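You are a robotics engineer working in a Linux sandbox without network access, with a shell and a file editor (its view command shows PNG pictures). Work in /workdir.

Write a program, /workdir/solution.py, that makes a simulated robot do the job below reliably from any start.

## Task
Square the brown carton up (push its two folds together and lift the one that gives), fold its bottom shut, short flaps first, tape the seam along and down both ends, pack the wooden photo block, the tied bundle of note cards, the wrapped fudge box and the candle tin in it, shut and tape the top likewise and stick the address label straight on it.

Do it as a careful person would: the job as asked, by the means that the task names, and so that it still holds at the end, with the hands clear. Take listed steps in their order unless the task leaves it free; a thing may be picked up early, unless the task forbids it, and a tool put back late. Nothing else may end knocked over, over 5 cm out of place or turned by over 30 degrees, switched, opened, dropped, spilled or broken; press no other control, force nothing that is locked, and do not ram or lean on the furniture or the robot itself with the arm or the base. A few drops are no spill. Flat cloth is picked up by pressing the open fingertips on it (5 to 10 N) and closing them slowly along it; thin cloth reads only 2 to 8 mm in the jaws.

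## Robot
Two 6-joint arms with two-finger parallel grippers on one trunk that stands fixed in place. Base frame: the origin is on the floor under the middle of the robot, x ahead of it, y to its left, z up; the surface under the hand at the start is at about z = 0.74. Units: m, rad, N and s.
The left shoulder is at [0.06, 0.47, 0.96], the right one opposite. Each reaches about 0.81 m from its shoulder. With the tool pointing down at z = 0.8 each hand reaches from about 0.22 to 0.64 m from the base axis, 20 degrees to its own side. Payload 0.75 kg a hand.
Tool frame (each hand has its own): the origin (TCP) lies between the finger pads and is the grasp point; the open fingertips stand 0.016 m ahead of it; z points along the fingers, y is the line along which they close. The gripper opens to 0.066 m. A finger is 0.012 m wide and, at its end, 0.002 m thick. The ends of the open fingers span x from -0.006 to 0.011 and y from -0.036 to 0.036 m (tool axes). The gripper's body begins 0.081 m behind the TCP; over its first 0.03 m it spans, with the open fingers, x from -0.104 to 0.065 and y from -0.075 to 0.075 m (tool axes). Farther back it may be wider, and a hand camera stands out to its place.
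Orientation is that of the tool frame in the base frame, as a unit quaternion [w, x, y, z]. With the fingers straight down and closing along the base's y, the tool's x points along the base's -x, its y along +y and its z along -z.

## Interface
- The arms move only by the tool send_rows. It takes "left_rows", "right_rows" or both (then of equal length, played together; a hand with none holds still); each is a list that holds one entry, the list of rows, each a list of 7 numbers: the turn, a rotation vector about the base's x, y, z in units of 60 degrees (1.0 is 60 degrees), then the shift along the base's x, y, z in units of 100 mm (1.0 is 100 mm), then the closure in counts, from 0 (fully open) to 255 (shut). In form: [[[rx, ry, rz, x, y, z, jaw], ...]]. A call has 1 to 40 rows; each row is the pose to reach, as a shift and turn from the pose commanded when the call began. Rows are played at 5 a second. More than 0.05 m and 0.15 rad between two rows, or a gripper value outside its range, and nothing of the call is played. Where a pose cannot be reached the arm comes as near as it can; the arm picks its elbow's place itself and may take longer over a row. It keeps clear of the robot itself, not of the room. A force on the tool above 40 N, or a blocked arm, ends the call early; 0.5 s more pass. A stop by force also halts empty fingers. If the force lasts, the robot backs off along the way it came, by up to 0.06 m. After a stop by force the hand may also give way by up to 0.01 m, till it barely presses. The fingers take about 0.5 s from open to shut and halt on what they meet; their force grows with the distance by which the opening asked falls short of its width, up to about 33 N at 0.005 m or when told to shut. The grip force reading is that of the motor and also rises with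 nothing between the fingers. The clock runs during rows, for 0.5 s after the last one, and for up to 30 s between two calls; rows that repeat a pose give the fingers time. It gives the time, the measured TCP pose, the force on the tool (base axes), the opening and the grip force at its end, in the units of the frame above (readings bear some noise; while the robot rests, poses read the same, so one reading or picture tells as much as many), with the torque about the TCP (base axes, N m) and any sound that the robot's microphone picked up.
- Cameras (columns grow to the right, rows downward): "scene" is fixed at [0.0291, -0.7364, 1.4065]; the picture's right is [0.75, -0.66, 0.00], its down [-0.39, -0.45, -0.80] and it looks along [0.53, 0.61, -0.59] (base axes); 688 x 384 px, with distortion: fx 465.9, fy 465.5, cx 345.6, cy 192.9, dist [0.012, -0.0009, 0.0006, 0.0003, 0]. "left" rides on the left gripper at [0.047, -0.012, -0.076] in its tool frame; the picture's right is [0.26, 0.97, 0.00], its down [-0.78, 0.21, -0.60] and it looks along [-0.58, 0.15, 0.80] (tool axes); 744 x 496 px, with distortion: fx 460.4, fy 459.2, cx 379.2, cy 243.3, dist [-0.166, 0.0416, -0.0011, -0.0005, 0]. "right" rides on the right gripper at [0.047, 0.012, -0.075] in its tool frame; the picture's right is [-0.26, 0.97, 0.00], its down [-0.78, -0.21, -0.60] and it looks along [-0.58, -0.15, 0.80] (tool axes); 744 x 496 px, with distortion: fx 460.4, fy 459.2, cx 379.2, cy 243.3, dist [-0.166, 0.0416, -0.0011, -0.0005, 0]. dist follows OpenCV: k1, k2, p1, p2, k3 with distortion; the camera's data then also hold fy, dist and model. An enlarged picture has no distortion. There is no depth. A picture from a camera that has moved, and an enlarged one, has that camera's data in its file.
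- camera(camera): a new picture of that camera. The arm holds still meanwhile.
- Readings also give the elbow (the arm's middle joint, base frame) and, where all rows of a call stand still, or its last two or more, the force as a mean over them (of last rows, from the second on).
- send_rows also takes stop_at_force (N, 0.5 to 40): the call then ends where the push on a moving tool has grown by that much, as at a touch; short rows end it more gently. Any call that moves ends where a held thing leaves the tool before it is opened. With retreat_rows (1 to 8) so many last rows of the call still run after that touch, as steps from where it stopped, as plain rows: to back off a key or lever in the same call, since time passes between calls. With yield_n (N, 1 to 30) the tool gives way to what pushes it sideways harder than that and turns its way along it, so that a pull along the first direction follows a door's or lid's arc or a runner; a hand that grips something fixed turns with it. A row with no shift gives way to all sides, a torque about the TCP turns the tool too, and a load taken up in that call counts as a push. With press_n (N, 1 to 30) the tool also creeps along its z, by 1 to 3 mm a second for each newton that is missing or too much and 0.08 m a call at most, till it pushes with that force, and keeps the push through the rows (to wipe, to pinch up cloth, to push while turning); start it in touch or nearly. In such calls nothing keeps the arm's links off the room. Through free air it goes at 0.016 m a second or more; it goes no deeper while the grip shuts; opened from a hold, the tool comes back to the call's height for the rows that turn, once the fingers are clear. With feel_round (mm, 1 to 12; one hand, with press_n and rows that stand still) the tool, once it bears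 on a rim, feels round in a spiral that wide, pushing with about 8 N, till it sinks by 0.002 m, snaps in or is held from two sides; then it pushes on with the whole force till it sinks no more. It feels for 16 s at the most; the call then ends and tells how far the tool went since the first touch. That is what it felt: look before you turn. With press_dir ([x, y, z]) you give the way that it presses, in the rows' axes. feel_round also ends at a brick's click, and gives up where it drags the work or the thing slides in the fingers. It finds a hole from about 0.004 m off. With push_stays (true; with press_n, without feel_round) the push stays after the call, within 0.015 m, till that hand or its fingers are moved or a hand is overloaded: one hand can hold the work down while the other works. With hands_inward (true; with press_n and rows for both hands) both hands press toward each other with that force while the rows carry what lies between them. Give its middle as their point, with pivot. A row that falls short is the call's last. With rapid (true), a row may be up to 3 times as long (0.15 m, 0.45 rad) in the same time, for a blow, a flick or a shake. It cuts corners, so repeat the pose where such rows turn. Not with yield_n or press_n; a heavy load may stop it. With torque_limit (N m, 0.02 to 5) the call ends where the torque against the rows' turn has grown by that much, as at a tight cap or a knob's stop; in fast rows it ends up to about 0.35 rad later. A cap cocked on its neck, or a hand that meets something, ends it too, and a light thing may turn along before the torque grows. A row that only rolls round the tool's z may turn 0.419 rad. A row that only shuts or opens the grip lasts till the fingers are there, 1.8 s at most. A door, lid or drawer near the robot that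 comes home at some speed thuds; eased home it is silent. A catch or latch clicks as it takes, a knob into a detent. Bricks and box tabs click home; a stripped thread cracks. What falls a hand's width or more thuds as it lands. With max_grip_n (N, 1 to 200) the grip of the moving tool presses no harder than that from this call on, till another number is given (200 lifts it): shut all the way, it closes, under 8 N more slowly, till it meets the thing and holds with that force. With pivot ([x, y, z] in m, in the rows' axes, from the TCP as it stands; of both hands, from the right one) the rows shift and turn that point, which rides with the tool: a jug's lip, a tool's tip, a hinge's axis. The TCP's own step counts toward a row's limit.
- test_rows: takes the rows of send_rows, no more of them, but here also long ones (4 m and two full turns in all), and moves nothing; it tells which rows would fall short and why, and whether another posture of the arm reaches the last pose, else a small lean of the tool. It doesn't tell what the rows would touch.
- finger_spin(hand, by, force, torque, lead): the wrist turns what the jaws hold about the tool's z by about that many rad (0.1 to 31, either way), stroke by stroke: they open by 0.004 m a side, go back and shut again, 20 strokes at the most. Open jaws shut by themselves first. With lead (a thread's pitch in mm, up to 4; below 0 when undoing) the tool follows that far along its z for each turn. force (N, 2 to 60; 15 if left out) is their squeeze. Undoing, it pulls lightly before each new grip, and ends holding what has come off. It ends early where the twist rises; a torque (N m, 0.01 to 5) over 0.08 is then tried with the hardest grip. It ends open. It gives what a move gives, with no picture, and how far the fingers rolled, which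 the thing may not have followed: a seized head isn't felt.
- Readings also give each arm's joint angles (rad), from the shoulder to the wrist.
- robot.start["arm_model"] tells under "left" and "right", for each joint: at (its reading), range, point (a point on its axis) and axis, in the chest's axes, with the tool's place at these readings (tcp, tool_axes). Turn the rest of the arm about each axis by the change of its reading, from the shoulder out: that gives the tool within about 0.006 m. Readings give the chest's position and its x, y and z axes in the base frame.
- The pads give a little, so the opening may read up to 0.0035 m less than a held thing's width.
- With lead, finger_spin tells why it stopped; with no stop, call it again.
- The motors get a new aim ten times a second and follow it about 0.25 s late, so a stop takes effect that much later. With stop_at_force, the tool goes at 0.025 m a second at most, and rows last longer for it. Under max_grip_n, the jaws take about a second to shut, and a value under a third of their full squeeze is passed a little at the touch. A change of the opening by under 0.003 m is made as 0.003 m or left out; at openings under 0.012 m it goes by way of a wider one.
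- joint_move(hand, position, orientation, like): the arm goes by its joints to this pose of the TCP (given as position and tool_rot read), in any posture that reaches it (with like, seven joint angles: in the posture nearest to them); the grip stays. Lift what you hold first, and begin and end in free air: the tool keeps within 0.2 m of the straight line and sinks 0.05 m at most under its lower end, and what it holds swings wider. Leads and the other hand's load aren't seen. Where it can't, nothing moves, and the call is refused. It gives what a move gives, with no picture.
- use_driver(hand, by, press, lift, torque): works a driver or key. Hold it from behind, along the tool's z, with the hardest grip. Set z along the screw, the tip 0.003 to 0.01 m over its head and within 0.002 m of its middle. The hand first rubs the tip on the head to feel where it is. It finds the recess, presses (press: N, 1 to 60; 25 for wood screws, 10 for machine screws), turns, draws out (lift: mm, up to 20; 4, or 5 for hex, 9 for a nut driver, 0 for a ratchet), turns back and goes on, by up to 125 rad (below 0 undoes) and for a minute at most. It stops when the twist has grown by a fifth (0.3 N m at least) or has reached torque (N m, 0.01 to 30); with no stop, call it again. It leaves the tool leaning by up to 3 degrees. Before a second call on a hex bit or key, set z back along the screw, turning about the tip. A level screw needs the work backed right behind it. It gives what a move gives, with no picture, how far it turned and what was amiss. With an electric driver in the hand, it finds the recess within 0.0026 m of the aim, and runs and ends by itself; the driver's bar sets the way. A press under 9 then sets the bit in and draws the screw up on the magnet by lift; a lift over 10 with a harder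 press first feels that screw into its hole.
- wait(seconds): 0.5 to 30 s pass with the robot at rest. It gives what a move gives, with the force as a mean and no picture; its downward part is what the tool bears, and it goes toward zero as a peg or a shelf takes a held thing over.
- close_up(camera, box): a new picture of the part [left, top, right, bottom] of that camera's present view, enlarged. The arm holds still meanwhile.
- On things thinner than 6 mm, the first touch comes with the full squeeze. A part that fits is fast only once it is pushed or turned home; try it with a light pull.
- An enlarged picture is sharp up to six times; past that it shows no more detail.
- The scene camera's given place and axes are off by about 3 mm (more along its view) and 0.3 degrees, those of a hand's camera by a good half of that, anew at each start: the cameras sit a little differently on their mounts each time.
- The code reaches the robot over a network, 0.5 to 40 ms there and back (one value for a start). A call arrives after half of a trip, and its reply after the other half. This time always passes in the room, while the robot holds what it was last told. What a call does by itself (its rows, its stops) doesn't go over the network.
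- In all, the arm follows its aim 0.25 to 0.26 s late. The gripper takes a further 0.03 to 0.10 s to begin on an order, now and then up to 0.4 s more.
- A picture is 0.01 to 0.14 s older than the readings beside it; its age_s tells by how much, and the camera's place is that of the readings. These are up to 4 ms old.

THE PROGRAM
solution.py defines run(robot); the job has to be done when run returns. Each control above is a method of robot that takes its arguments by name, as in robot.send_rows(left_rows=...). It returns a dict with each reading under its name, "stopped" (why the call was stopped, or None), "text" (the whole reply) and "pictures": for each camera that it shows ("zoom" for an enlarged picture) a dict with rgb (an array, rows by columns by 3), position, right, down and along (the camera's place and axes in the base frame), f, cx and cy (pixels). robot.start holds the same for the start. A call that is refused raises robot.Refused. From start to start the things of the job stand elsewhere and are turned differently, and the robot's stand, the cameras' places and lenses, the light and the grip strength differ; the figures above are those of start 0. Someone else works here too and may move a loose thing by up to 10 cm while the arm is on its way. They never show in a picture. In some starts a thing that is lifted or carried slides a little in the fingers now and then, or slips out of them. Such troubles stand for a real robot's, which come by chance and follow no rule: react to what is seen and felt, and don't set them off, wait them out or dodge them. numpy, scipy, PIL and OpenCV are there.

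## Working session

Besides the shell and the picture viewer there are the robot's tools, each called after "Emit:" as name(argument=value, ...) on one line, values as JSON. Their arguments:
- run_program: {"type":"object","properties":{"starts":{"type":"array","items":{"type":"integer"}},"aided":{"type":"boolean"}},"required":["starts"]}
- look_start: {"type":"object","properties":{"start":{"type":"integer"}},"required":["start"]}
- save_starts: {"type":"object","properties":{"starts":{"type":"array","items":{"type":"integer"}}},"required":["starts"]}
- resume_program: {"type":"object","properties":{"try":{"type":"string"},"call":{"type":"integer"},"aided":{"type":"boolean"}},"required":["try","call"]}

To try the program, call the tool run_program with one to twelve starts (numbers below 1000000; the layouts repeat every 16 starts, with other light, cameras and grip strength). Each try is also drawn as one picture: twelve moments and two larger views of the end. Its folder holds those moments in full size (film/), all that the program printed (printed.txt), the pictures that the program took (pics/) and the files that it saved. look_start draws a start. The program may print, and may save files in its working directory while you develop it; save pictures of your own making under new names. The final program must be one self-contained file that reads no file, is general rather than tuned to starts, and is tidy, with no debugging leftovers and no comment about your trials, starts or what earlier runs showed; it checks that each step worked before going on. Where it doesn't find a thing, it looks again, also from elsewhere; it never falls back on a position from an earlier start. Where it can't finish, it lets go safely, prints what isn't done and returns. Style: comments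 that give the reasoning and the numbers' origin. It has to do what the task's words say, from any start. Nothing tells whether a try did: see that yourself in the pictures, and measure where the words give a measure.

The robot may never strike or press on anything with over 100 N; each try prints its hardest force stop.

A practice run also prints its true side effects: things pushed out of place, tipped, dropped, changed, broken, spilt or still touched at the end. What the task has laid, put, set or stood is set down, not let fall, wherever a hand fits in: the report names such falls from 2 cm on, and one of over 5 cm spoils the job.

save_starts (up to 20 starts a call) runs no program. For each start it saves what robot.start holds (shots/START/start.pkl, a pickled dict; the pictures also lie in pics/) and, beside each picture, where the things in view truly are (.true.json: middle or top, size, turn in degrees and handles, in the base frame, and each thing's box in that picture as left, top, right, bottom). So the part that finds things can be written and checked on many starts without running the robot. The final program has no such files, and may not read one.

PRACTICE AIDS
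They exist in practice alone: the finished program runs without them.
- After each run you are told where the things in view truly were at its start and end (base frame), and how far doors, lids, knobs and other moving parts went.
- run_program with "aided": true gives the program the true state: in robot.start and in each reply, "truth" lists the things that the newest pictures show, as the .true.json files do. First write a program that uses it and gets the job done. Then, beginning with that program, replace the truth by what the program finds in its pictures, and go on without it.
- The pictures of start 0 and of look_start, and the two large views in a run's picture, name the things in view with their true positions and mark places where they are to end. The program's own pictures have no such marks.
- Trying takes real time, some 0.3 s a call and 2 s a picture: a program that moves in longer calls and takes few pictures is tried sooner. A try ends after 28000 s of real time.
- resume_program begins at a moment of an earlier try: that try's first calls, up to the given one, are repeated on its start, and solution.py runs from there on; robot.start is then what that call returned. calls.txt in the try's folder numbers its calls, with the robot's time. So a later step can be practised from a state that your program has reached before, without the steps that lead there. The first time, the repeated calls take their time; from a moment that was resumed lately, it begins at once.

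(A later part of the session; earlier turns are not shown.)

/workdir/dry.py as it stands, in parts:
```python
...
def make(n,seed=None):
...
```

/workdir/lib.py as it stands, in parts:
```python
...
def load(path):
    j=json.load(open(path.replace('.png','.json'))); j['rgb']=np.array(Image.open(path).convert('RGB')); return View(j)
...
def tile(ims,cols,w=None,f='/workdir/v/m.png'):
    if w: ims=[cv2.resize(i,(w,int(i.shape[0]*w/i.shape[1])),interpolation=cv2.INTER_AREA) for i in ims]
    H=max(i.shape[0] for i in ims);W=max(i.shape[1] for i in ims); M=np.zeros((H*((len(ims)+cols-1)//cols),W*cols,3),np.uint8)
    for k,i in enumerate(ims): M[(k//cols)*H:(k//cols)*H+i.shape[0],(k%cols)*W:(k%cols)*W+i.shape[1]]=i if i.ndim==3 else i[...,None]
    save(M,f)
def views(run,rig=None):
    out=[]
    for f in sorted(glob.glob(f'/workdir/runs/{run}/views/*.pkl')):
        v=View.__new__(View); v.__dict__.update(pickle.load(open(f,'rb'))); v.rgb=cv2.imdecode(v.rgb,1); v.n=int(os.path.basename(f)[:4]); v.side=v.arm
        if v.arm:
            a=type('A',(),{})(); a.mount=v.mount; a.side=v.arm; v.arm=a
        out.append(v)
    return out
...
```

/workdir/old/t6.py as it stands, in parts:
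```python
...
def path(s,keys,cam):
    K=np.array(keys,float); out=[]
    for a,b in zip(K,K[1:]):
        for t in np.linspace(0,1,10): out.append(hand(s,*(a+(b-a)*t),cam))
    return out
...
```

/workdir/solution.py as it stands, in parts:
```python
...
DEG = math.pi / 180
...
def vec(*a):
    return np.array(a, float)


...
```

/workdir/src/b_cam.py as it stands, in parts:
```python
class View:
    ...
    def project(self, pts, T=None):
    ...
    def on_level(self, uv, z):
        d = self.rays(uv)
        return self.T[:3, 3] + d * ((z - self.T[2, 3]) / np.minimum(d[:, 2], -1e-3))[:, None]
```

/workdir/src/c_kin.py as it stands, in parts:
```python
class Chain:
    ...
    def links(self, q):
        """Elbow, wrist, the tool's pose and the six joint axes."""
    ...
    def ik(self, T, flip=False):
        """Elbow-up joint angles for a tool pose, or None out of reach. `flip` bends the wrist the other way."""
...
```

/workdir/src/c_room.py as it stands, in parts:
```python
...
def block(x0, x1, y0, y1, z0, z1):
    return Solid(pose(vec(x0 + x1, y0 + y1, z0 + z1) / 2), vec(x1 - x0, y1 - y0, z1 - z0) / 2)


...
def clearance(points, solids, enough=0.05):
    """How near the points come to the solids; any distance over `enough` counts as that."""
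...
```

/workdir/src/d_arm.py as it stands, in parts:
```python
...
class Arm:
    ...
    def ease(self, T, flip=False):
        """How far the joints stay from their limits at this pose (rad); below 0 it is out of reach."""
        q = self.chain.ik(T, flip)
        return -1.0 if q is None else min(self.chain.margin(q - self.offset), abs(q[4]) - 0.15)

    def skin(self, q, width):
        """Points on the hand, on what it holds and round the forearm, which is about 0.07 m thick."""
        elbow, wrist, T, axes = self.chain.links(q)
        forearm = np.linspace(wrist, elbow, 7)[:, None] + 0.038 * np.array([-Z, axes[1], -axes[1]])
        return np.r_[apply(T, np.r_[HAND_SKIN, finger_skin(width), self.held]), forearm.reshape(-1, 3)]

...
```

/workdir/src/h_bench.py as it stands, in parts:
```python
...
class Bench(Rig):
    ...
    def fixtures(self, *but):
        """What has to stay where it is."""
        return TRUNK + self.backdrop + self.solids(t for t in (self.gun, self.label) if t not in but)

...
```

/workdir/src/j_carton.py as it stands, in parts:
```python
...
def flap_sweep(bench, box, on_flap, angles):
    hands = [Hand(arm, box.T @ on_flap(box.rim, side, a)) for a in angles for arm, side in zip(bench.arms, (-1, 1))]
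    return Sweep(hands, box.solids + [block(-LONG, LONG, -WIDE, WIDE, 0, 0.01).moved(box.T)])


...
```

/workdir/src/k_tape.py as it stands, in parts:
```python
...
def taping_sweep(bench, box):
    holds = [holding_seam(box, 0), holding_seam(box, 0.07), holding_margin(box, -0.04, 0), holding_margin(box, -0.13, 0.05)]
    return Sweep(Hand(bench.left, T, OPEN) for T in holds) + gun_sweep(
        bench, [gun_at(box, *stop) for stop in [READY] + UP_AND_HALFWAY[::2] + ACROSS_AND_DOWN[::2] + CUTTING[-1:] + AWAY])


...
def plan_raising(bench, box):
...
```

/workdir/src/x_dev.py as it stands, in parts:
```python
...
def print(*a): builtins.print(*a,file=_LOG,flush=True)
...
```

```bash
cd /workdir; export OMP_NUM_THREADS=1 OPENBLAS_NUM_THREADS=1; cat > t1.py <<'E'
from dry import *
b=make(11)
place=vec(0.375,-0.01,-50*DEG)
def rep(name,sw,sol):
    e=[h.arm.ease(h.T,h.flip) for h in sw.hands]
    print(name,'ease',np.round(e,2))
    if min(e)>-1: print('    clr',[round(clearance(sw.points,[s]),3) for s in sol])
sol=b.fixtures(b.gun)
for rim in (RIM_BOTTOM_UP,RIM_UPRIGHT):
    box=Box(place,rim,(0,0,0,0) if rim>0.1 else (0,0,-60,-60))
    rep('short',flap_sweep(b,box,on_short_flap,(-18,90,155)),sol)
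    rep('long',flap_sweep(b,box,on_long_flap,(-15,90)),sol)
    rep('tape',taping_sweep(b,box),sol)
rep('in',flap_sweep(b,box,in_long_flap,(12,-105)),sol)
rep('on',flap_sweep(b,box,on_long_flap,(-75,)),sol)
try: print(plan_raising(b,Box(place,RIM_BOTTOM_UP,(90,90,50,50))))
except Failed as e: print(e)
print([np.round(a.offset,3) for a in b.arms])
E
python3 t1.py
```

```text
short ease [0.29 0.48 0.48 0.53 0.74 0.52]
    clr [0.05, 0.05, 0.05, 0.05, 0.05, 0.05]
long ease [0.72 0.46 0.61 0.46]
    clr [0.05, 0.05, 0.05, 0.05, 0.05, 0.05]
tape ease [0.71 0.92 0.62 0.91 0.57 0.7  0.51 0.42 0.41 0.56 0.47 0.46 0.37 0.63 0.5  0.65 0.36]
    clr [np.float64(-0.067), np.float64(0.023), 0.05, 0.05, 0.05, 0.05]
short ease [0.11 0.42 0.29 0.45 0.63 0.43]
    clr [0.05, 0.05, 0.05, 0.05, 0.05, 0.05]
long ease [0.67 0.34 0.5  0.36]
    clr [0.05, 0.05, 0.05, 0.05, 0.05, 0.05]
tape ease [0.52 0.71 0.52 0.85 0.77 0.73 0.72 0.65 0.64 0.69 0.37 0.34 0.22 0.49 0.37 0.71 0.49]
    clr [np.float64(-0.068), np.float64(-0.046), 0.05, 0.05, 0.05, 0.05]
in ease [0.64 0.68 0.44 0.53]
    clr [0.05, 0.05, 0.05, 0.05, 0.05, 0.05]
on ease [0.54 0.27]
    clr [0.05, 0.05, 0.05, 0.05, np.float64(0.049), 0.05]
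(0.42, -0.48, 10)
[array([ 0.   ,  0.01 ,  0.009, -0.02 , -0.006, -0.037]), array([ 0.004, -0.   ,  0.005, -0.074,  0.031, -0.007])]
```

```bash
cd /workdir; cat gunlib.py; ls old; cat old/e26.py; cat old/e24.py
```

```text
def gun_frame(d):
    g=d.truth['red tape gun']; return pose(g['centre'],rot_z(g['yaw']*DEG))@pose((0.1455,-0.0475,0))
def gun_grip(tilt,u=-0.191,depth=0.021):
    # tool pose in the gun frame; the tips reach `depth` below the handle's middle
    z=vec(math.sin(tilt),0,-math.cos(tilt)); return at_tip(vec(u,0.031,0)+z*depth/math.cos(tilt),aim(z,Y))
def gun_at(p,s,alpha):
    # roller centre p, travel along s (horizontal), contact angle alpha against a level surface
    u=-Z*math.cos(alpha)+s*math.sin(alpha); w=np.cross(s,-Z); return pose(p,np.column_stack([u,np.cross(w,u),w]))
def szoom(d,p,half=60):
    u=(d.mem.get('sv') or d.mem.setdefault('sv',d.look(None))).project(p); u=np.clip(u,(half,half*.56),(688-half,384-half*.56)); return d.zoom(None,[u[0]-half,u[1]-half*.56,u[0]+half,u[1]+half*.56])
def gstate(d,H=None):
    g=d.now.get('red tape gun')
    if not g: return print('   gun unseen')
    out=''
    if H is not None:
        G=d.right.pose@inv(H); out=f"centre err(uvw) {np.round((apply(inv(G),g['centre'])-(-0.1455,0.0475,0))*1e3,1)} handle err {np.round((apply(inv(G),g['handles'][0])-(-0.2388,0.031,0))*1e3,1)}"
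    print('   gun',g['centre'],g['yaw'],g['tilt'],out,[k for k in d.now if 'tape' in k])
def stand_up(G,H,top,yaw1,to):
    P=[]; yaw0=math.atan2(G[1,0],G[0,0]); grip=(G@H)[:3,3]
    for th in np.arange(3,top+1,3)*DEG:
        Rm=rot_z(yaw0+(yaw1-yaw0)*min(1,th/(50*DEG)))@rot_y(th); F=pose((0,0,0),Rm); p=grip+(to-grip)*th/(top*DEG)-(F@H)[:3,3]; p[2]=TABLE-apply(F,(0.008,0,-0.029))[2]
        P.append(pose(p,Rm)@H)
    return P
def peek(d,a,eye,tgt,zmin=0.84):
    rng=np.random.default_rng(0); best=None
    for k in range(1500):
        e=eye+rng.normal(0,1,3)*0.1*k/1500; r=rng.uniform(-2,2); T=eye_pose(a,e,tgt,r); q=a.chain.ik(T)
        if a.chain.margin(q)<0.15 or abs(q[3])>2.3: continue
        Hp=apply(T,[(0,0,0.02),(-0.11,0,-0.12),(0.06,0,-0.09),(0,.08,-.09),(0,-.08,-.09)])
        if Hp[:,2].min()<zmin or Hp[:,0].max()>0.62: continue
        c=np.linalg.norm(e-eye)+0.02*abs(r)
        if best is None or c<best[0]: best=(c,T)
    d.swing(a,best[1])
def carton_frame(d):
    c0,ex,ey=cframe(d); return pose(c0,np.column_stack([ex,ey,Z]))
def walls(d):
    F=carton_frame(d); print('    ',{k[13:]:np.round(apply(inv(F),t['pivot'])*1e3,1).tolist() for k,t in d.now.items() if 'wall' in k})
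def rel(d,F,*arms):
    print('    ',*[f"{a.side[0]} tip {np.round(apply(inv(F),a.tip)*1e3,1)} lag {np.round(a.lag@F[:3,:3]*1e3,1)} F {np.round(a.force@F[:3,:3],1)} w {a.width}" for a in arms])
def box_frame(d,up='bottom'):
    # from the truth: origin under the box's middle, x along the seam (to the right wall), y to the back
    c=d.truth['brown carton']; f=np.array(c['centre']); ex=heading(c['yaw']*DEG); ey=np.cross(Z,ex)
    th=d.truth['brown carton left wall']['now']*DEG; s=1 if up=='bottom' else -1
    m=f+0.0717*(s*ey*math.sin(th)+ex*math.cos(th)); m[2]=TABLE
    return pose(m,np.column_stack([ex,ey,Z]))
def lean(B,ax,ay,yv):
    # fingers down, the hand leaning toward +x / +y of the frame by these angles (deg); closing along yv
    return aim(B[:3,:3]@-vec(math.tan(ax*DEG),math.tan(ay*DEG),1),B[:3,:3]@vec(*yv))
def grip_b(u=-0.185,depth=0.017,tilt=0):
    return gun_grip(tilt,u,depth)@pose(R=rot_z(math.pi))
def rise(G,H,turn,to,top=63):
    # handle up, the nose on the table; the gun turns by `turn` meanwhile and the grip goes to `to`
    P=[]; yaw0=math.atan2(G[1,0],G[0,0]); grip=(G@H)[:3,3]
    for s in np.linspace(0,1,22)[1:]:
        F=pose((0,0,0),rot_z(yaw0+turn*s)@rot_y(s*top*DEG)); p=grip+(to-grip)*s-(F@H)[:3,3]; p[2]=TABLE-apply(F,(0.008,0,-0.029))[2]
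        P.append(pose(p,F[:3,:3])@H)
    return P
def gun_path(arm,G,H,to,end,delta):
    yaw0=math.atan2(G[1,0],G[0,0]); grip=(G@H)[:3,3]; P=[]; T1=100*DEG
    for s in np.linspace(0,1,25):
        th=max(0,(s-0.3)/0.7); F=pose((0,0,0),rot_z(yaw0+(T1-yaw0)*np.interp(s,(0,0.3,1),(0,0.55,1)))@rot_y(th*63*DEG)@rot(X,-delta*max(0,1-th*2))); p=grip+(to-grip)*min(1,s/0.5)-(F@H)[:3,3]
        p[2]=TABLE-0.063*0-apply(F,(0.008,0,-0.029))[2] if th>0 else grip[2]-(F@H)[2,3]
        if 0<th<0.3: p[2]=(th*p[2]+(0.3-th)*(grip[2]-(F@H)[2,3]))/0.3 if False else p[2]
        P.append(pose(p,F[:3,:3])@H)
    y2=math.atan2(end[1,2],end[0,2])%(2*math.pi); p1=P[-1][:3,3]; p2=(end@H)[:3,3]; A=[]
    for s in np.linspace(0,1,25)[1:]:
        A.append(pose(p1+(p2-p1)*s+Z*0.04*math.sin(s*math.pi),rot_z(T1+(y2-T1)*s)@rot_y((63+27*min(1,2*s))*DEG)@H[:3,:3]))
    return P,A
def ubox(d):
    t=d.truth['brown carton inside']; a=t['yaw']*DEG
    if math.cos(a+50*DEG)<0: a+=math.pi
    return pose((*t['top'][:2],TABLE),rot_z(a))
def best(arm,T,flip=False):
    o=[T,T@pose(R=rot_z(math.pi))]; return max(o,key=lambda T:arm.chain.margin(arm.chain.ik(T,flip)))
dry.py
e1.py
e10.py
e11.py
e12.py
e13.py
e14.py
e15.py
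e16.py
e17.py
e18.py
e2.py
e20.py
e21.py
e22.py
e23.py
e24.py
e25.py
e26.py
e27.py
e28.py
e29.py
e3.py
e30.py
e31.py
e32.py
e4.py
e5.py
e6.py
e7.py
e8.py
e9.py
scan1.py
scan2.py
src_0927
t1.py
t2.py
t3.py
t4.py
t5.py
t6.py
t7.py
t8.py
RESUME=('052_start11','half')
def main(d,L,R):
    B=d.mem['B']; P=lambda *p:apply(B,p); ex,ey=B[:3,0],B[:3,1]; s=-ex; H=inv(pose((0.000,-0.0035,0)))@d.mem['H']; d.mem['H']=H; R.push_at=inv(H)[:3,3]; y=0.0
    def go(x,z,al,f=(0,0),say=True,**kw):
        R.push=-ex*f[0]-Z*f[1]; d.go(R,gun_at(P(x,y,z),s,al*DEG)@H,step=0.008,**kw)
        G=R.pose@inv(H)
        if say: print(f'[{d.n}]',(x,z,al),np.round(apply(inv(B),G[:3,3])*1e3,1),'al',round(math.degrees(math.asin(G[:3,0]@s)),1))
        return 'snap' in d.last['text']
    for k,depth in enumerate((0.068,0.062,0.056)):
        z=0.169-depth; al=-58
        if k: go(-0.15,0.21,-20,say=0); go(-0.03,0.2,-20,say=0); go(-0.03,0.179,-20,(0,3))
        go(-0.10,0.179,al,(0,3))
        go(-0.122,0.181,al,(0,0),0); go(-0.122,0.155,al); go(-0.114,0.155,al,(-2.5,0));
        go(-0.114,0.13,al,(-2.5,1.5)); go(-0.114,z,al,(-2.5,1.5))
        for a in (-46,-42,-38,-34,-30):
            if go(-0.114,z,a,(-2.5,0)): break
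        go(-0.14,z,-38,say=0)
    go(-0.16,0.21,-10,say=0)
    L.push=np.zeros(3); d.shift(L,Z*0.03+ey*0.03); d.shift(L,Z*0.03+ey*0.02-ex*0.08,jaw=OPEN)
    go(-0.05,0.25,0,say=0); d.swing(L,eye_pose(L,P(-0.27,0.08,0.2),P(-0.1,0,0.13),30*DEG)); d.look(L); d.cstate(); d.mark('taped')
RESUME=('050_start11','gun')
def main(d,L,R):
    d.cstate(); B=box_frame(d); P=lambda *p:apply(B,p); ex,ey=B[:3,0],B[:3,1]; s=-ex; print(B[:3,3])
    H=inv(pose((0.007-0.008,0.0025,0.005)))@d.mem['H']; d.mem.update(H=H,B=B); R.push_at=inv(H)[:3,3]
    def st(tag):
        G=R.pose@inv(H); print(f'[{d.n}]',tag,'roller',np.round(apply(inv(B),G[:3,3])*1e3,1),'F',np.round(R.force@B[:3,:3],1),'LF',np.round(L.force@B[:3,:3],1)); d.cstate()
    def go(x,z,al,f=(0,0),**kw):
        R.push=-ex*f[0]-Z*f[1]; d.go(R,gun_at(P(x,0,z),s,al*DEG)@H,step=0.008,**kw); st((x,z,al))
    R.load=0.75
    go(0.14,0.119,25)
    go(0.114,0.119,25,(3,0))
    go(0.114,0.175,25,(3,0))
    go(0.113,0.19,25,(0,0)); go(0.095,0.19,20,(0,0)); go(0.095,0.179,20,(0,3))
    go(0.06,0.179,10,(0,3))
    go(0.02,0.179,0,(0,3)); szoom(d,P(0.06,0,0.16))
    L.push=np.zeros(3); d.shift(L,Z*0.03); d.shift(L,-ex*0.07+ey*0.03+Z*0.02); Rl=lean(B,-15,40,(-1,-0.3,0)); Rl=Rl if Rl[2,0]>0 else Rl@rot_z(math.pi)
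    d.swing(L,at_tip(P(-0.13,0.057,0.22),Rl)); d.go(L,at_tip(P(-0.04,0.057,0.2),Rl),jaw=SHUT); print(L.q)
    L.push=-Z*12; d.go(L,at_tip(P(-0.04,0.057,0.171),Rl),step=0.008); rel(d,B,L); d.mark('half')
    go(-0.03,0.179,-15,(0,3)); go(-0.07,0.179,-30,(0,3)); go(-0.10,0.179,-42,(0,3)); d.look(L)
    go(-0.122,0.181,-45,(0,0)); go(-0.122,0.163,-45); go(-0.114,0.163,-45,(-3,0));
    go(-0.114,0.14,-45,(-3,0)); go(-0.114,0.118,-45,(-3,0)); d.look(L); d.mark('down')
    for al in (-40,-35,-30,-25,-20): go(-0.114,0.118,al,(-3,0))
    go(-0.14,0.118,-20); d.mark('off')
```

```bash
cd /workdir; export OMP_NUM_THREADS=1 OPENBLAS_NUM_THREADS=1; cat > t1.py <<'E'
from dry import *
b=make(11)
place=vec(0.375,-0.01,-50*DEG)
for rim in (RIM_BOTTOM_UP,RIM_UPRIGHT):
    box=Box(place,rim)
    for h in taping_sweep(b,box).hands:
        q=h.arm.chain.ik(h.T,h.flip); e,w,T,_=h.arm.chain.links(q); P=h.arm.skin(q,h.width)
        print(h.arm.side,np.round(T[:3,3],2),'wrist',np.round(w,2),'elbow',np.round(e,2),[round(clearance(P,[s]),3) for s in TRUNK])
E
python3 t1.py
```

```text
left [0.33 0.04 0.92] wrist [0.29 0.09 1.11] elbow [0.14 0.33 1.22] [0.05, 0.05]
left [0.33 0.04 0.99] wrist [0.29 0.09 1.18] elbow [0.14 0.35 1.23] [0.05, 0.05]
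left [0.4  0.07 0.92] wrist [0.47 0.18 1.07] elbow [0.24 0.34 1.17] [0.05, 0.05]
left [0.34 0.14 0.97] wrist [0.41 0.25 1.12] elbow [0.18 0.4  1.23] [0.05, 0.05]
right [ 0.52 -0.19  1.05] wrist [ 0.37 -0.31  1.05] elbow [ 0.16 -0.42  1.24] [0.05, 0.05]
right [ 0.53 -0.2   1.01] wrist [ 0.38 -0.33  1.01] elbow [ 0.19 -0.41  1.23] [0.05, 0.05]
right [ 0.52 -0.18  1.07] wrist [ 0.36 -0.31  1.07] elbow [ 0.15 -0.42  1.25] [0.05, 0.05]
right [ 0.5  -0.15  1.09] wrist [ 0.34 -0.28  1.09] elbow [ 0.13 -0.42  1.25] [0.05, 0.05]
right [ 0.45 -0.1   1.1 ] wrist [ 0.3  -0.23  1.1 ] elbow [ 0.12 -0.41  1.25] [0.05, 0.05]
right [0.33 0.04 1.1 ] wrist [ 0.18 -0.09  1.1 ] elbow [ 0.1  -0.34  1.24] [0.05, 0.05]
right [0.21 0.19 1.05] wrist [0.05 0.06 1.05] elbow [ 0.06 -0.22  1.14] [np.float64(-0.008), 0.05]
right [0.21 0.19 1.02] wrist [0.06 0.06 1.02] elbow [ 0.06 -0.22  1.14] [np.float64(-0.023), 0.05]
right [0.21 0.19 0.97] wrist [0.06 0.06 0.97] elbow [ 0.06 -0.2   1.11] [np.float64(-0.067), np.float64(0.023)]
right [0.26 0.13 1.02] wrist [ 0.11 -0.    1.02] elbow [ 0.08 -0.25  1.18] [np.float64(-0.024), 0.05]
right [0.23 0.17 1.01] wrist [0.08 0.04 1.01] elbow [ 0.07 -0.23  1.15] [np.float64(-0.036), 0.05]
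right [0.26 0.13 1.14] wrist [ 0.11 -0.    1.14] elbow [ 0.08 -0.29  1.21] [0.05, 0.05]
right [0.36 0.01 1.18] wrist [ 0.21 -0.12  1.18] elbow [ 0.09 -0.39  1.25] [0.05, 0.05]
left [0.33 0.04 0.85] wrist [0.29 0.09 1.04] elbow [0.16 0.31 1.2 ] [0.05, 0.05]
left [0.33 0.04 0.92] wrist [0.29 0.09 1.11] elbow [0.14 0.33 1.22] [0.05, 0.05]
left [0.4  0.07 0.85] wrist [0.47 0.18 1.  ] elbow [0.26 0.33 1.15] [0.05, 0.05]
left [0.34 0.14 0.9 ] wrist [0.41 0.25 1.05] elbow [0.2  0.38 1.22] [0.05, 0.05]
right [ 0.52 -0.19  0.98] wrist [ 0.37 -0.31  0.98] elbow [ 0.2  -0.4   1.22] [0.05, 0.05]
right [ 0.53 -0.2   0.94] wrist [ 0.38 -0.33  0.94] elbow [ 0.24 -0.39  1.2 ] [0.05, 0.05]
right [ 0.52 -0.18  1.  ] wrist [ 0.36 -0.31  1.  ] elbow [ 0.19 -0.4   1.23] [0.05, 0.05]
right [ 0.5  -0.15  1.02] wrist [ 0.34 -0.28  1.02] elbow [ 0.17 -0.4   1.24] [0.05, 0.05]
right [ 0.45 -0.1   1.03] wrist [ 0.3  -0.23  1.03] elbow [ 0.15 -0.38  1.24] [0.05, 0.05]
right [0.33 0.04 1.03] wrist [ 0.18 -0.09  1.03] elbow [ 0.11 -0.31  1.22] [np.float64(0.041), 0.05]
right [0.21 0.19 0.98] wrist [0.05 0.06 0.98] elbow [ 0.06 -0.2   1.11] [np.float64(-0.066), np.float64(0.034)]
right [0.21 0.19 0.95] wrist [0.06 0.06 0.95] elbow [ 0.06 -0.2   1.1 ] [np.float64(-0.068), np.float64(0.008)]
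right [0.21 0.19 0.9 ] wrist [0.06 0.06 0.9 ] elbow [ 0.06 -0.19  1.07] [np.float64(-0.067), np.float64(-0.046)]
right [0.26 0.13 0.95] wrist [ 0.11 -0.    0.95] elbow [ 0.08 -0.23  1.14] [np.float64(-0.044), np.float64(0.007)]
right [0.23 0.17 0.94] wrist [0.08 0.04 0.94] elbow [ 0.07 -0.2   1.11] [np.float64(-0.064), np.float64(-0.005)]
right [0.26 0.13 1.07] wrist [ 0.11 -0.    1.07] elbow [ 0.08 -0.27  1.19] [np.float64(0.028), 0.05]
right [0.36 0.01 1.11] wrist [ 0.21 -0.12  1.11] elbow [ 0.1  -0.37  1.25] [0.05, 0.05]
```

```bash
cd /workdir; ls runs | tr '\n' ' '; ls runs/053_start11 runs/053_start11/film; python3 -c "
import pickle; s=pickle.load(open('shots/11/start.pkl','rb')); print(s['arm_model']['right']); print(s['text'])"
```

```text
002_start0 003_start0 004_start0 005_start7 006_start7 007_start7 008_start7 009_start7 010_start7 011_start9 012_start14 013_start3 014_start3 015_start0 016_start0 016_start11 016_start3 017_start0 017_start11 018_start0 018_start11 019_start11 020_start11 021_start11 022_start11 023_start11 024_start11 025_start11 026_start11 027_start11 028_start11 029_start11 030_start11 031_start11 032_start11 033_start11 034_start11 035_start11 036_start11 037_start11 038_start11 039_start11 040_start11 041_start11 042_start11 043_start11 044_start11 045_start11 046_start16 046_start17 046_start18 046_start19 046_start20 046_start21 046_start22 046_start23 047_start11 048_start11 049_start11 050_start11 051_start11 052_start11 053_start11 054_start11 055_start11 056_start11 057_start11 058_start11 059_start11 060_start11 061_start11 062_start11 063_start24 063_start25 063_start26 063_start27 063_start28 063_start29 063_start30 063_start31 runs/053_start11:
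calls.txt
film
film.png
log.pkl
marks
out.txt
pics
printed.txt
solution.py
views

runs/053_start11/film:
00_401s.png
01_401s.png
02_426s.png
03_426s.png
04_426s.png
05_426s.png
06_454s.png
07_454s.png
08_454s.png
09_454s.png
10_461s.png
11_461s.png
{'at': [1.06029, 0.31852, 0.0, 1.17024, 0.0014, 1.67517, 1.05505], 'range': [[-3.05433, 3.05433], [-1.81514, 1.22173], [0.0, 0.0], [0.03491, 3.10669], [-3.05433, 3.05433], [-1.8326, 2.19911], [-3.05433, 3.05433]], 'point': [[0.06, -0.47, -0.048], [0.06, -0.47, 0.0], [0.06, -0.47, 0.0], [0.1335, -0.3387, 0.2663], [0.231, -0.1648, 0.2826], [0.2797, -0.0778, 0.2908], [0.2784, -0.0798, 0.1861]], 'axis': [[0.0, 0.0, 1.0], [-0.8725, 0.4887, 0.0], [0.0, 0.0, 0.0], [-0.8725, 0.4887, 0.0], [0.487, 0.8695, 0.0819], [-0.8725, 0.4886, 0.0015], [-0.0122, -0.0188, -0.9998]], 'slides': [False, False, False, False, False, False, False], 'tcp': [0.2773, -0.0816, 0.0911], 'tool_axes': [[-0.9999, -0.0044, 0.0115], [-0.0046, 0.9998, -0.0187], [-0.0114, -0.0188, -0.9998]]}
time: 0.0
left_position: [0.3906, 0.2882, 1.0576]
left_tool_rot: [-0.009, 0.001, 1.0, 0.005]
left_contact_force: [-1.1, 0.7, 0.5]
left_ft_torque: [0.01, 0.03, -0.01]
left_gripper_width: 0.0659
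left_grip_force: 0.1
left_joint angles: [0.503, 0.075, 0.0, 1.487, 0.0, 1.602, 0.499]
left_elbow: [0.1321, 0.4309, 1.2549]
right_position: [0.2775, -0.0815, 1.0511]
right_tool_rot: [-0.006, -0.003, 1.0, -0.01]
right_contact_force: [-0.6, 0.1, 0.6]
right_ft_torque: [0.01, -0.04, -0.04]
right_gripper_width: 0.0659
right_grip_force: 0.1
right_joint angles: [1.059, 0.319, 0.0, 1.171, 0.002, 1.676, 1.056]
right_elbow: [0.134, -0.3388, 1.226]
chest position: [-0.0001, 0.0001, 0.9599]
chest axes: [[1.0, 0.0, 0.0], [0.0, 1.0, 0.0], [0.0, 0.0, 1.0]]
```

View /workdir/runs/053_start11/film.png

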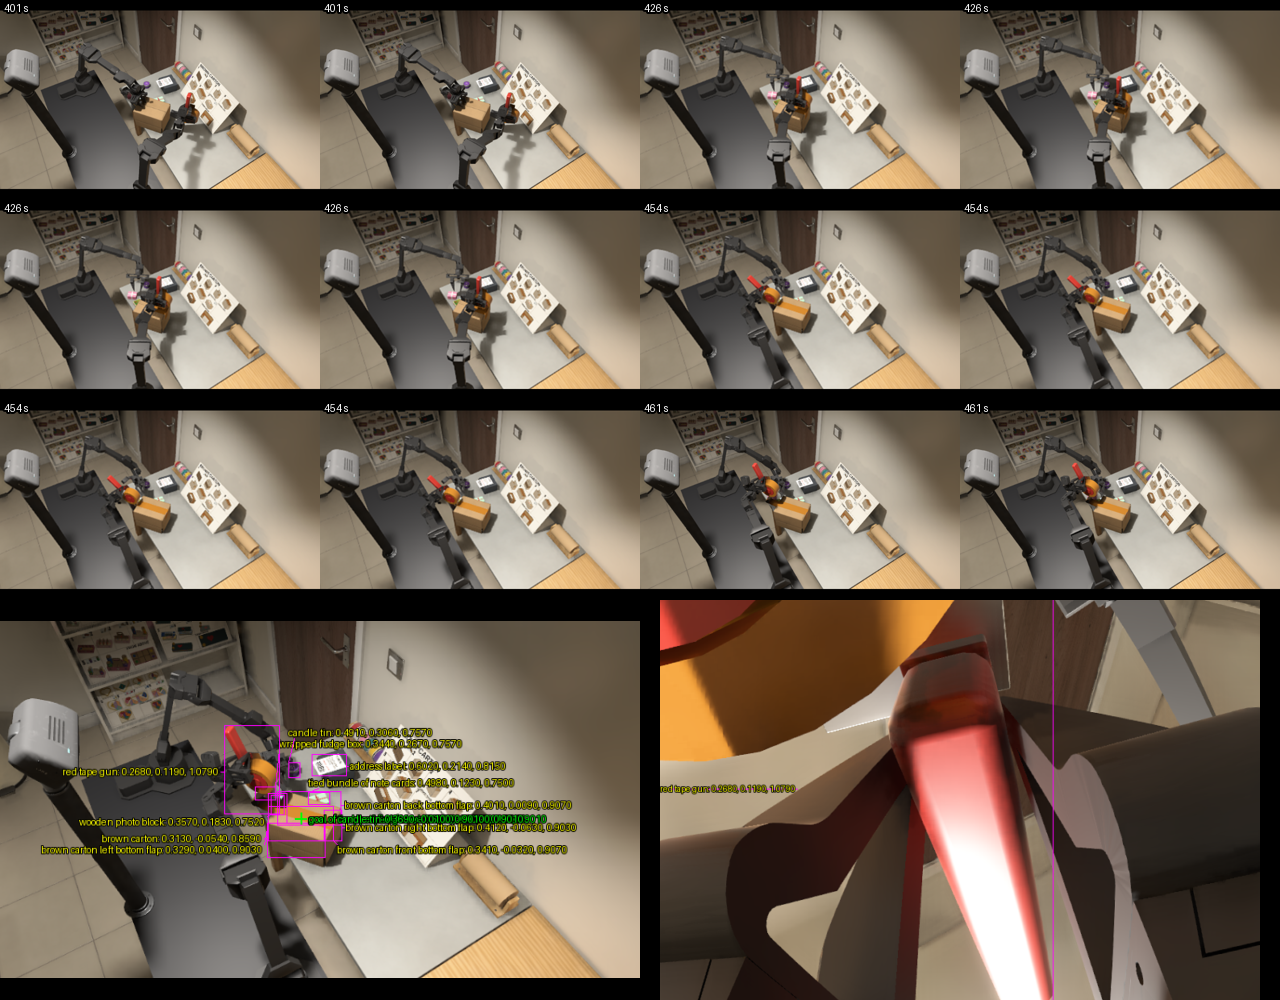

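```bash
cd /workdir; python3 -c "
from lib import *
a=np.array(Image.open('runs/053_start11/film/06_454s.png').convert('RGB')); print(a.shape)
b=np.array(Image.open('shots/11/pics/000_scene.png').convert('RGB')) if os.path.exists('shots/11/pics/000_scene.png') else None
print(os.listdir('shots/11'),os.listdir('shots/11/pics'))
tile([cv2.resize(a,None,fx=1100/a.shape[1],fy=1100/a.shape[1]),cv2.resize(b,None,fx=1.6,fy=1.6)],1)
"
```

```text
(400, 640, 3)
['start.pkl', 'pics'] ['000_scene.png', '000_left.json', '000_left.png', '000_scene.json', '000_scene.true.json', '000_right.true.json', '000_right.png', '000_left.true.json', '000_right.json']
```

View /workdir/v/m.png

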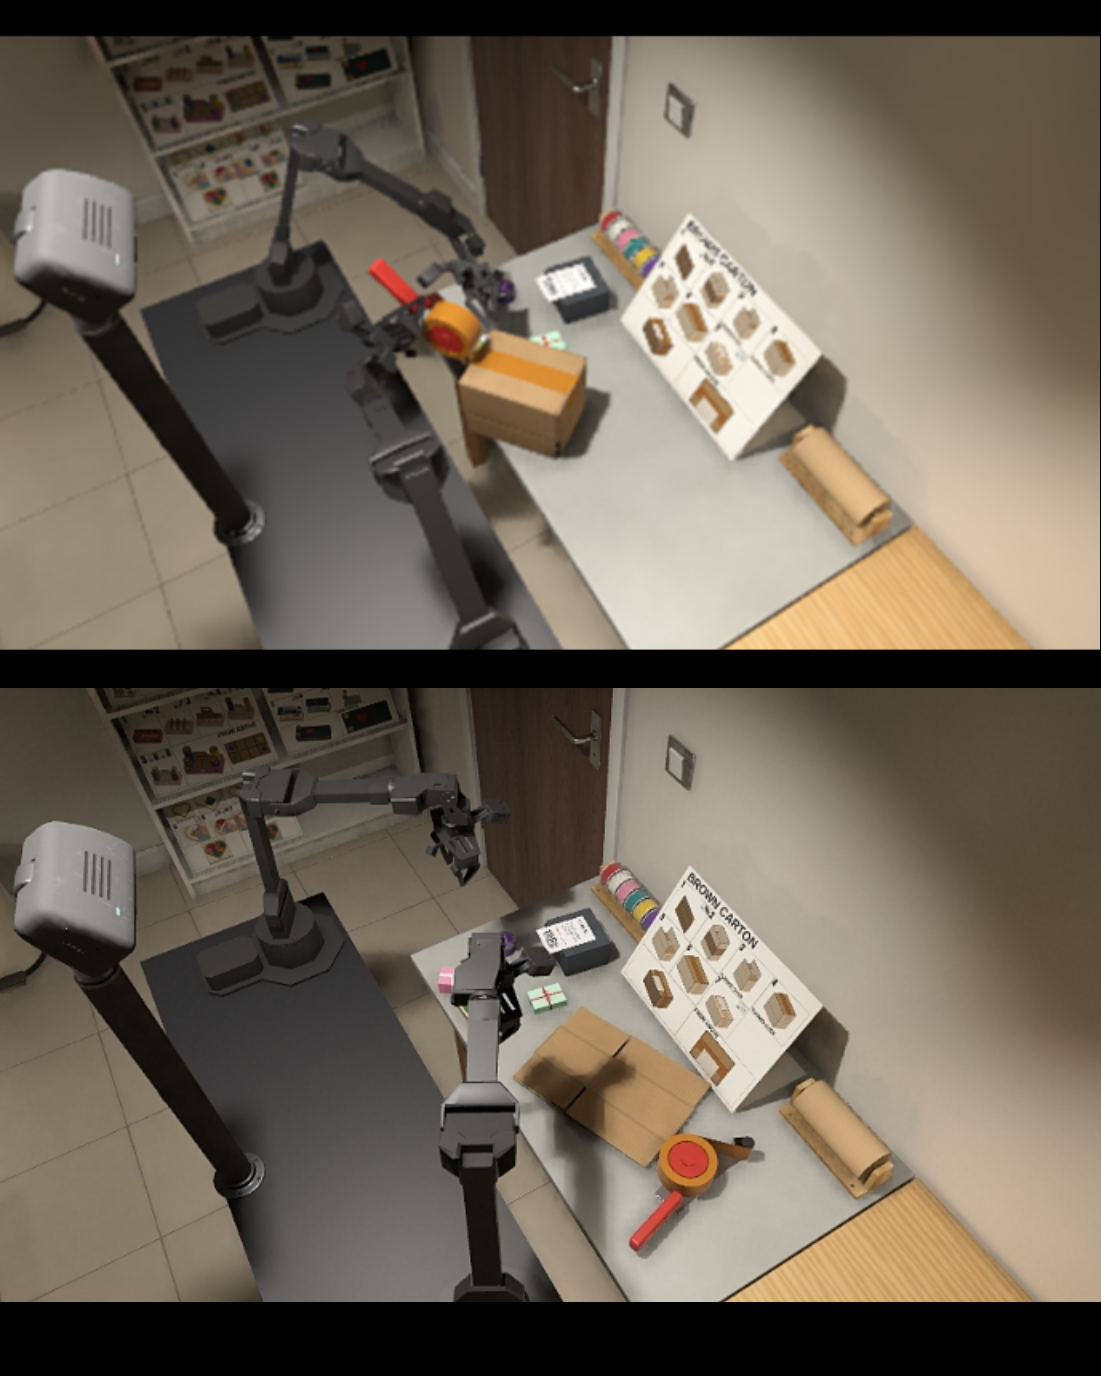

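```bash
cd /workdir; python3 -c "
from lib import *
v=load('shots/11/pics/000_scene.png'); print(v.T[:3,3])
for z in (0.80,0.82,0.833,0.85):
    print(z,np.round(v.on_level(np.array([(325,207),(553,610),(142,272),(240,485),(288,275),(288,250)])/1.6,z),3).tolist())
print(v.project(np.array([(0.06,0.47,z) for z in (0.8,0.833,0.912,0.96)]))*1.6+(0,688))
"; grep -n "TRUNK" src/*.py | cut -c1-140
```

```text
[-0.0478 -0.8434  2.1851]
0.8 [[0.195, 0.634, 0.8], [0.18, -0.459, 0.8], [-0.229, 0.648, 0.8], [-0.199, 0.03, 0.8], [0.047, 0.474, 0.8], [0.073, 0.546, 0.8]]
0.82 [[0.192, 0.613, 0.82], [0.177, -0.464, 0.82], [-0.226, 0.626, 0.82], [-0.197, 0.017, 0.82], [0.046, 0.455, 0.82], [0.071, 0.526, 0.82]]
0.833 [[0.189, 0.599, 0.833], [0.175, -0.468, 0.833], [-0.224, 0.612, 0.833], [-0.196, 0.009, 0.833], [0.045, 0.442, 0.833], [0.07, 0.513, 0.833]]
0.85 [[0.186, 0.581, 0.85], [0.172, -0.473, 0.85], [-0.222, 0.594, 0.85], [-0.194, -0.002, 0.85], [0.044, 0.426, 0.85], [0.068, 0.496, 0.85]]
[[294.0437 961.8976]
 [290.2912 952.123 ]
 [280.8459 927.5302]
 [274.7644 911.7039]]
src/h_bench.py:5:TRUNK = [block(-0.1, 0.11, -0.4, 0.4, 0.86, 1.0), block(-0.1, 0.1, -0.1, 0.1, 0, 0.9)]
src/h_bench.py:79:        return TRUNK + self.backdrop + self.solids(t for t in (self.gun, self.label) if t not in but)
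src/h_bench.py:144:        return Picture(self.look(arm), self.grey[arm.side], self.other(arm).solids + self.things(subject)[len(TRUNK):])
src/i_carry.py:91:    hemmed = room(body, [other.bay.moved(other.T) for other in others] + TRUNK) < 0
```

```bash
cd /workdir; export OMP_NUM_THREADS=1 OPENBLAS_NUM_THREADS=1; python3 - <<'E'
import re
s=open('src/h_bench.py').read()
s=s.replace("TRUNK = [block(-0.1, 0.11, -0.4, 0.4, 0.86, 1.0), block(-0.1, 0.1, -0.1, 0.1, 0, 0.9)]","TRUNK = [block(-0.23, 0.187, -0.62, 0.62, 0.6, 0.833), block(-0.25, -0.12, -0.06, 0.06, 0, 1.6)]  # the arms' deck, the mast")
open('src/h_bench.py','w').write(s)
E
python3 t1.py | tail -13; time python3 dry.py 11 3
```

```text
right [ 0.52 -0.19  0.98] wrist [ 0.37 -0.31  0.98] elbow [ 0.2  -0.4   1.22] [0.05, 0.05]
right [ 0.53 -0.2   0.94] wrist [ 0.38 -0.33  0.94] elbow [ 0.24 -0.39  1.2 ] [0.05, 0.05]
right [ 0.52 -0.18  1.  ] wrist [ 0.36 -0.31  1.  ] elbow [ 0.19 -0.4   1.23] [0.05, 0.05]
right [ 0.5  -0.15  1.02] wrist [ 0.34 -0.28  1.02] elbow [ 0.17 -0.4   1.24] [0.05, 0.05]
right [ 0.45 -0.1   1.03] wrist [ 0.3  -0.23  1.03] elbow [ 0.15 -0.38  1.24] [0.05, 0.05]
right [0.33 0.04 1.03] wrist [ 0.18 -0.09  1.03] elbow [ 0.11 -0.31  1.22] [0.05, 0.05]
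right [0.21 0.19 0.98] wrist [0.05 0.06 0.98] elbow [ 0.06 -0.2   1.11] [0.05, 0.05]
right [0.21 0.19 0.95] wrist [0.06 0.06 0.95] elbow [ 0.06 -0.2   1.1 ] [np.float64(0.043), 0.05]
right [0.21 0.19 0.9 ] wrist [0.06 0.06 0.9 ] elbow [ 0.06 -0.19  1.07] [np.float64(-0.011), 0.05]
right [0.26 0.13 0.95] wrist [ 0.11 -0.    0.95] elbow [ 0.08 -0.23  1.14] [np.float64(0.045), 0.05]
right [0.23 0.17 0.94] wrist [0.08 0.04 0.94] elbow [ 0.07 -0.2   1.11] [np.float64(0.036), 0.05]
right [0.26 0.13 1.07] wrist [ 0.11 -0.    1.07] elbow [ 0.08 -0.27  1.19] [0.05, 0.05]
right [0.36 0.01 1.11] wrist [ 0.21 -0.12  1.11] elbow [ 0.1  -0.37  1.25] [0.05, 0.05]
layout 11
   FAILED there is no room or reach for working on the box ['plan_spots:36', 'choose:54']
    calls 14 rows 90 pics 0 picks 0 cpu 6
layout 3
   FAILED there is no room or reach for working on the box ['plan_spots:36', 'choose:54']
    calls 14 rows 94 pics 0 picks 0 cpu 2
real	0m8.088s
user	0m7.470s
sys	0m0.616s
```

```bash
cd /workdir; cut -c1-200 runs/053_start11/out.txt | tail -60; cat runs/053_start11/printed.txt | head -30; python3 - <<'E'
import pickle
L=pickle.load(open('runs/053_start11/log.pkl','rb'))
t=[l[4] for l in L if l[4]][-1]
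for x in t: print({k:v for k,v in x.items() if k not in('box',)})
E
```

```text
[-0.5114  1.0682  1.0195 -1.067   2.2177  0.7336]
[-0.4293  0.3601  1.9959 -1.3286  0.9989 -2.5728] [-0.1359  0.1861  0.1899]
[251] peek roller [-112.2    0.8  116.3] F [ 0.3  0.8 -1.6]
   gun [0.261, 0.129, 0.987] -55.0 89 centre err(uvw) [ 8.2 -0.1 -0.5] handle err [ 8.3  2.1 -3.9] ['red tape gun']
== mark peek call 252
[253] (-0.12, 0.118, -40) roller [-121.2   -0.5  113.1] F [-7.5  5.8 -7.5]
   gun [0.261, 0.126, 0.988] -55.0 89 centre err(uvw) [9.1 0.2 0.1] handle err [ 7.9  2.7 -4. ] ['red tape gun']
[255] (-0.12, 0.118, -30) roller [-121.2   -0.7  112.1] F [-7.7  6.4 -6.2]
   gun [0.276, 0.108, 0.995] -56.0 89 centre err(uvw) [ 7.8  0.1 -0.3] handle err [ 7.7  1.6 -2.8] ['red tape gun']
[257] (-0.16, 0.13, -30) roller [-159.5   -0.1  131.6] F [ 6.3 -4.6 -2.5]
   gun [0.253, 0.137, 1.015] -55.0 89 centre err(uvw) [ 7.5 -0.2 -0.5] handle err [ 7.4  1.9 -3.6] ['red tape gun']
[259] (-0.16, 0.2, -20) roller [-158.9   -0.5  193.3] F [-5.9  5.  -6. ]
   gun [0.268, 0.119, 1.079] -58.0 88 centre err(uvw) [ 7.6 -0.2 -0.5] handle err [ 7.   2.5 -3.1] ['red tape gun']
{'name': 'brown carton', 'centre': [0.313, -0.054, 0.859], 'size': [0.2, 0.096, 0.004], 'yaw': -52.0, 'tilt': 90, 'foot_top_z': [0.811, 0.907]}
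{'name': 'wooden photo block', 'centre': [0.357, 0.183, 0.752], 'size': [0.054, 0.076, 0.024], 'yaw': -88.0, 'tilt': 0, 'foot_top_z': [0.74, 0.764]}
{'name': 'brown carton inside', 'top': [0.369, -0.01, 0.901], 'size': [0.188, 0.128], 'yaw': -52.0}
{'name': 'tied bundle of note cards', 'centre': [0.498, 0.123, 0.75], 'size': [0.052, 0.074, 0.02], 'yaw': -100.0, 'tilt': 0, 'foot_top_z': [0.74, 0.76]}
{'name': 'wrapped fudge box', 'centre': [0.344, 0.267, 0.757], 'size': [0.05, 0.068, 0.034], 'yaw': 54.0, 'tilt': 0, 'foot_top_z': [0.74, 0.774]}
{'name': 'candle tin', 'centre': [0.491, 0.306, 0.757], 'size': [0.052, 0.052, 0.035], 'yaw': -110.0, 'tilt': 0, 'foot_top_z': [0.74, 0.775]}
{'name': 'address label', 'centre': [0.602, 0.214, 0.815], 'size': [0.076, 0.114, 0.0], 'yaw': -98.0, 'tilt': 0, 'foot_top_z': [0.814, 0.816]}
{'name': 'red tape gun', 'centre': [0.268, 0.119, 1.079], 'size': [0.307, 0.125, 0.058], 'yaw': -58.0, 'tilt': 88, 'foot_top_z': [0.913, 1.245], 'handles': [[0.242, 0.157, 1.162]]}
{'name': 'brown carton left wall', 'centre': [0.308, 0.069, 0.859], 'moves': 'turns', 'axis': [0.0, 0.0, 1.0], 'pivot': [0.365, 0.108, 0.859], 'now': 87.8, 'shut_open': [90.0, 0.0]}
{'name': 'brown carton left bottom flap', 'centre': [0.329, 0.04, 0.903], 'handles': [[0.363, 0.031, 0.903]], 'moves': 'turns', 'axis': [0.81, 0.59, 0.0], 'pivot': [0.308, 0.069, 0.903], 'now': 90.0, 'shut_open': [90.0, 0.0]}
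{'name': 'brown carton back wall', 'centre': [0.429, 0.031, 0.859], 'moves': 'turns', 'axis': [0.0, 0.0, 1.0], 'pivot': [0.489, -0.049, 0.859], 'now': 92.2, 'shut_open': [90.0, 0.0]}
{'name': 'brown carton back bottom flap', 'centre': [0.401, 0.009, 0.907], 'handles': [[0.399, -0.034, 0.907]], 'moves': 'turns', 'axis': [0.62, -0.79, 0.0], 'pivot': [0.429, 0.031, 0.907], 'now': 90.2, 'shut_open': [90.0, 0.0]}
{'name': 'brown carton left top flap', 'centre': [0.308, 0.069, 0.779], 'handles': [[0.308, 0.069, 0.752]], 'moves': 'turns', 'axis': [-0.81, -0.59, 0.0], 'pivot': [0.308, 0.069, 0.815], 'now': 0.0, 'shut_open': [90.0, 0.0]}
{'name': 'brown carton back top flap', 'centre': [0.429, 0.031, 0.775], 'handles': [[0.428, 0.031, 0.748]], 'moves': 'turns', 'axis': [-0.62, 0.79, 0.0], 'pivot': [0.429, 0.031, 0.811], 'now': 0.2, 'shut_open': [90.0, 0.0]}
{'name': 'brown carton front bottom flap', 'centre': [0.341, -0.032, 0.907], 'handles': [[0.342, 0.01, 0.907]], 'moves': 'turns', 'axis': [-0.62, 0.79, 0.0], 'pivot': [0.313, -0.054, 0.907], 'now': 90.3, 'shut_open': [90.0, 0.0]}
{'name': 'brown carton right bottom flap', 'centre': [0.412, -0.063, 0.903], 'handles': [[0.378, -0.054, 0.903]], 'moves': 'turns', 'axis': [-0.81, -0.59, 0.0], 'pivot': [0.433, -0.092, 0.903], 'now': 90.0, 'shut_open': [90.0, 0.0]}
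```

```bash
cd /workdir; cut -c1-170 runs/054_start11/out.txt | grep -v "^   gun" | tail -50; python3 - <<'E'
from lib import *
V=views('054_start11'); print([(v.n,v.side) for v in V])
tile([V[-2].rgb if V[-2].side else V[-1].rgb],1)
E
```

```text
  [230] ! ['heard: rip, rip, rip, rip, rip']
[230] (-0.1, 0.178, -50) roller [-98.6   0.8 177.3] F [ 6.9 -4.9 -1. ]
[231] (-0.122, 0.181, -60) roller [-121.2   -0.3  182.9] F [ 7.7 -6.1 -3.6]
[232] (-0.122, 0.163, -60) roller [-122.3    0.2  164.8] F [-0.8  1.  -1.5]
  [233] ! ['heard: rip']
[233] (-0.113, 0.163, -60) roller [-115.1   -0.2  160.8] F [-12.9   5.4  -5. ]
[234] (-0.113, 0.14, -60) roller [-114.9    4.5  159.8] F [-6.   0.5  4.2]
[235] (-0.113, 0.118, -60) roller [-115.5    1.1  123.2] F [-4.6  0.9 -0.8]
[236]  ([0.312, -0.054, 0.859], -52.0, 90) bb=90.3 fb=90.3 lb=90.0 lw=87.8 rb=90.0
== mark down call 236
[237] (-0.113, 0.118, -52) roller [-115.1   -0.1  116.7] F [-11.8   5.4  -5.4]
[238] (-0.113, 0.118, -46) roller [-113.8   -0.6  116. ] F [-10.4   4.8  -6.3]
  [239] ! ['heard: snap']
[239] (-0.113, 0.118, -40) roller [-113.4   -0.8  115.3] F [-10.4   5.6  -7.6]
[240] (-0.113, 0.118, -34) roller [-115.    -1.1  116.6] F [-9.4  5.3 -5.9]
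[241] (-0.14, 0.118, -34) roller [-139.3    0.   120.1] F [ 6.8 -4.8 -2.5]
== mark off call 241
[242] (-0.16, 0.21, -10) roller [-160.9   -0.8  204.9] F [-6.9  6.7 -3.5]
[247] (-0.05, 0.25, 0) roller [-48.9  -0.  246.6] F [-4.5  6.2 -3.9]
[250]  ([0.313, -0.053, 0.859], -52.0, 90) bb=90.3 fb=90.3 lb=90.0 lw=87.8 rb=90.0
== mark taped call 250
[(236, None), (246, 'left'), (249, 'left'), (250, None)]
```

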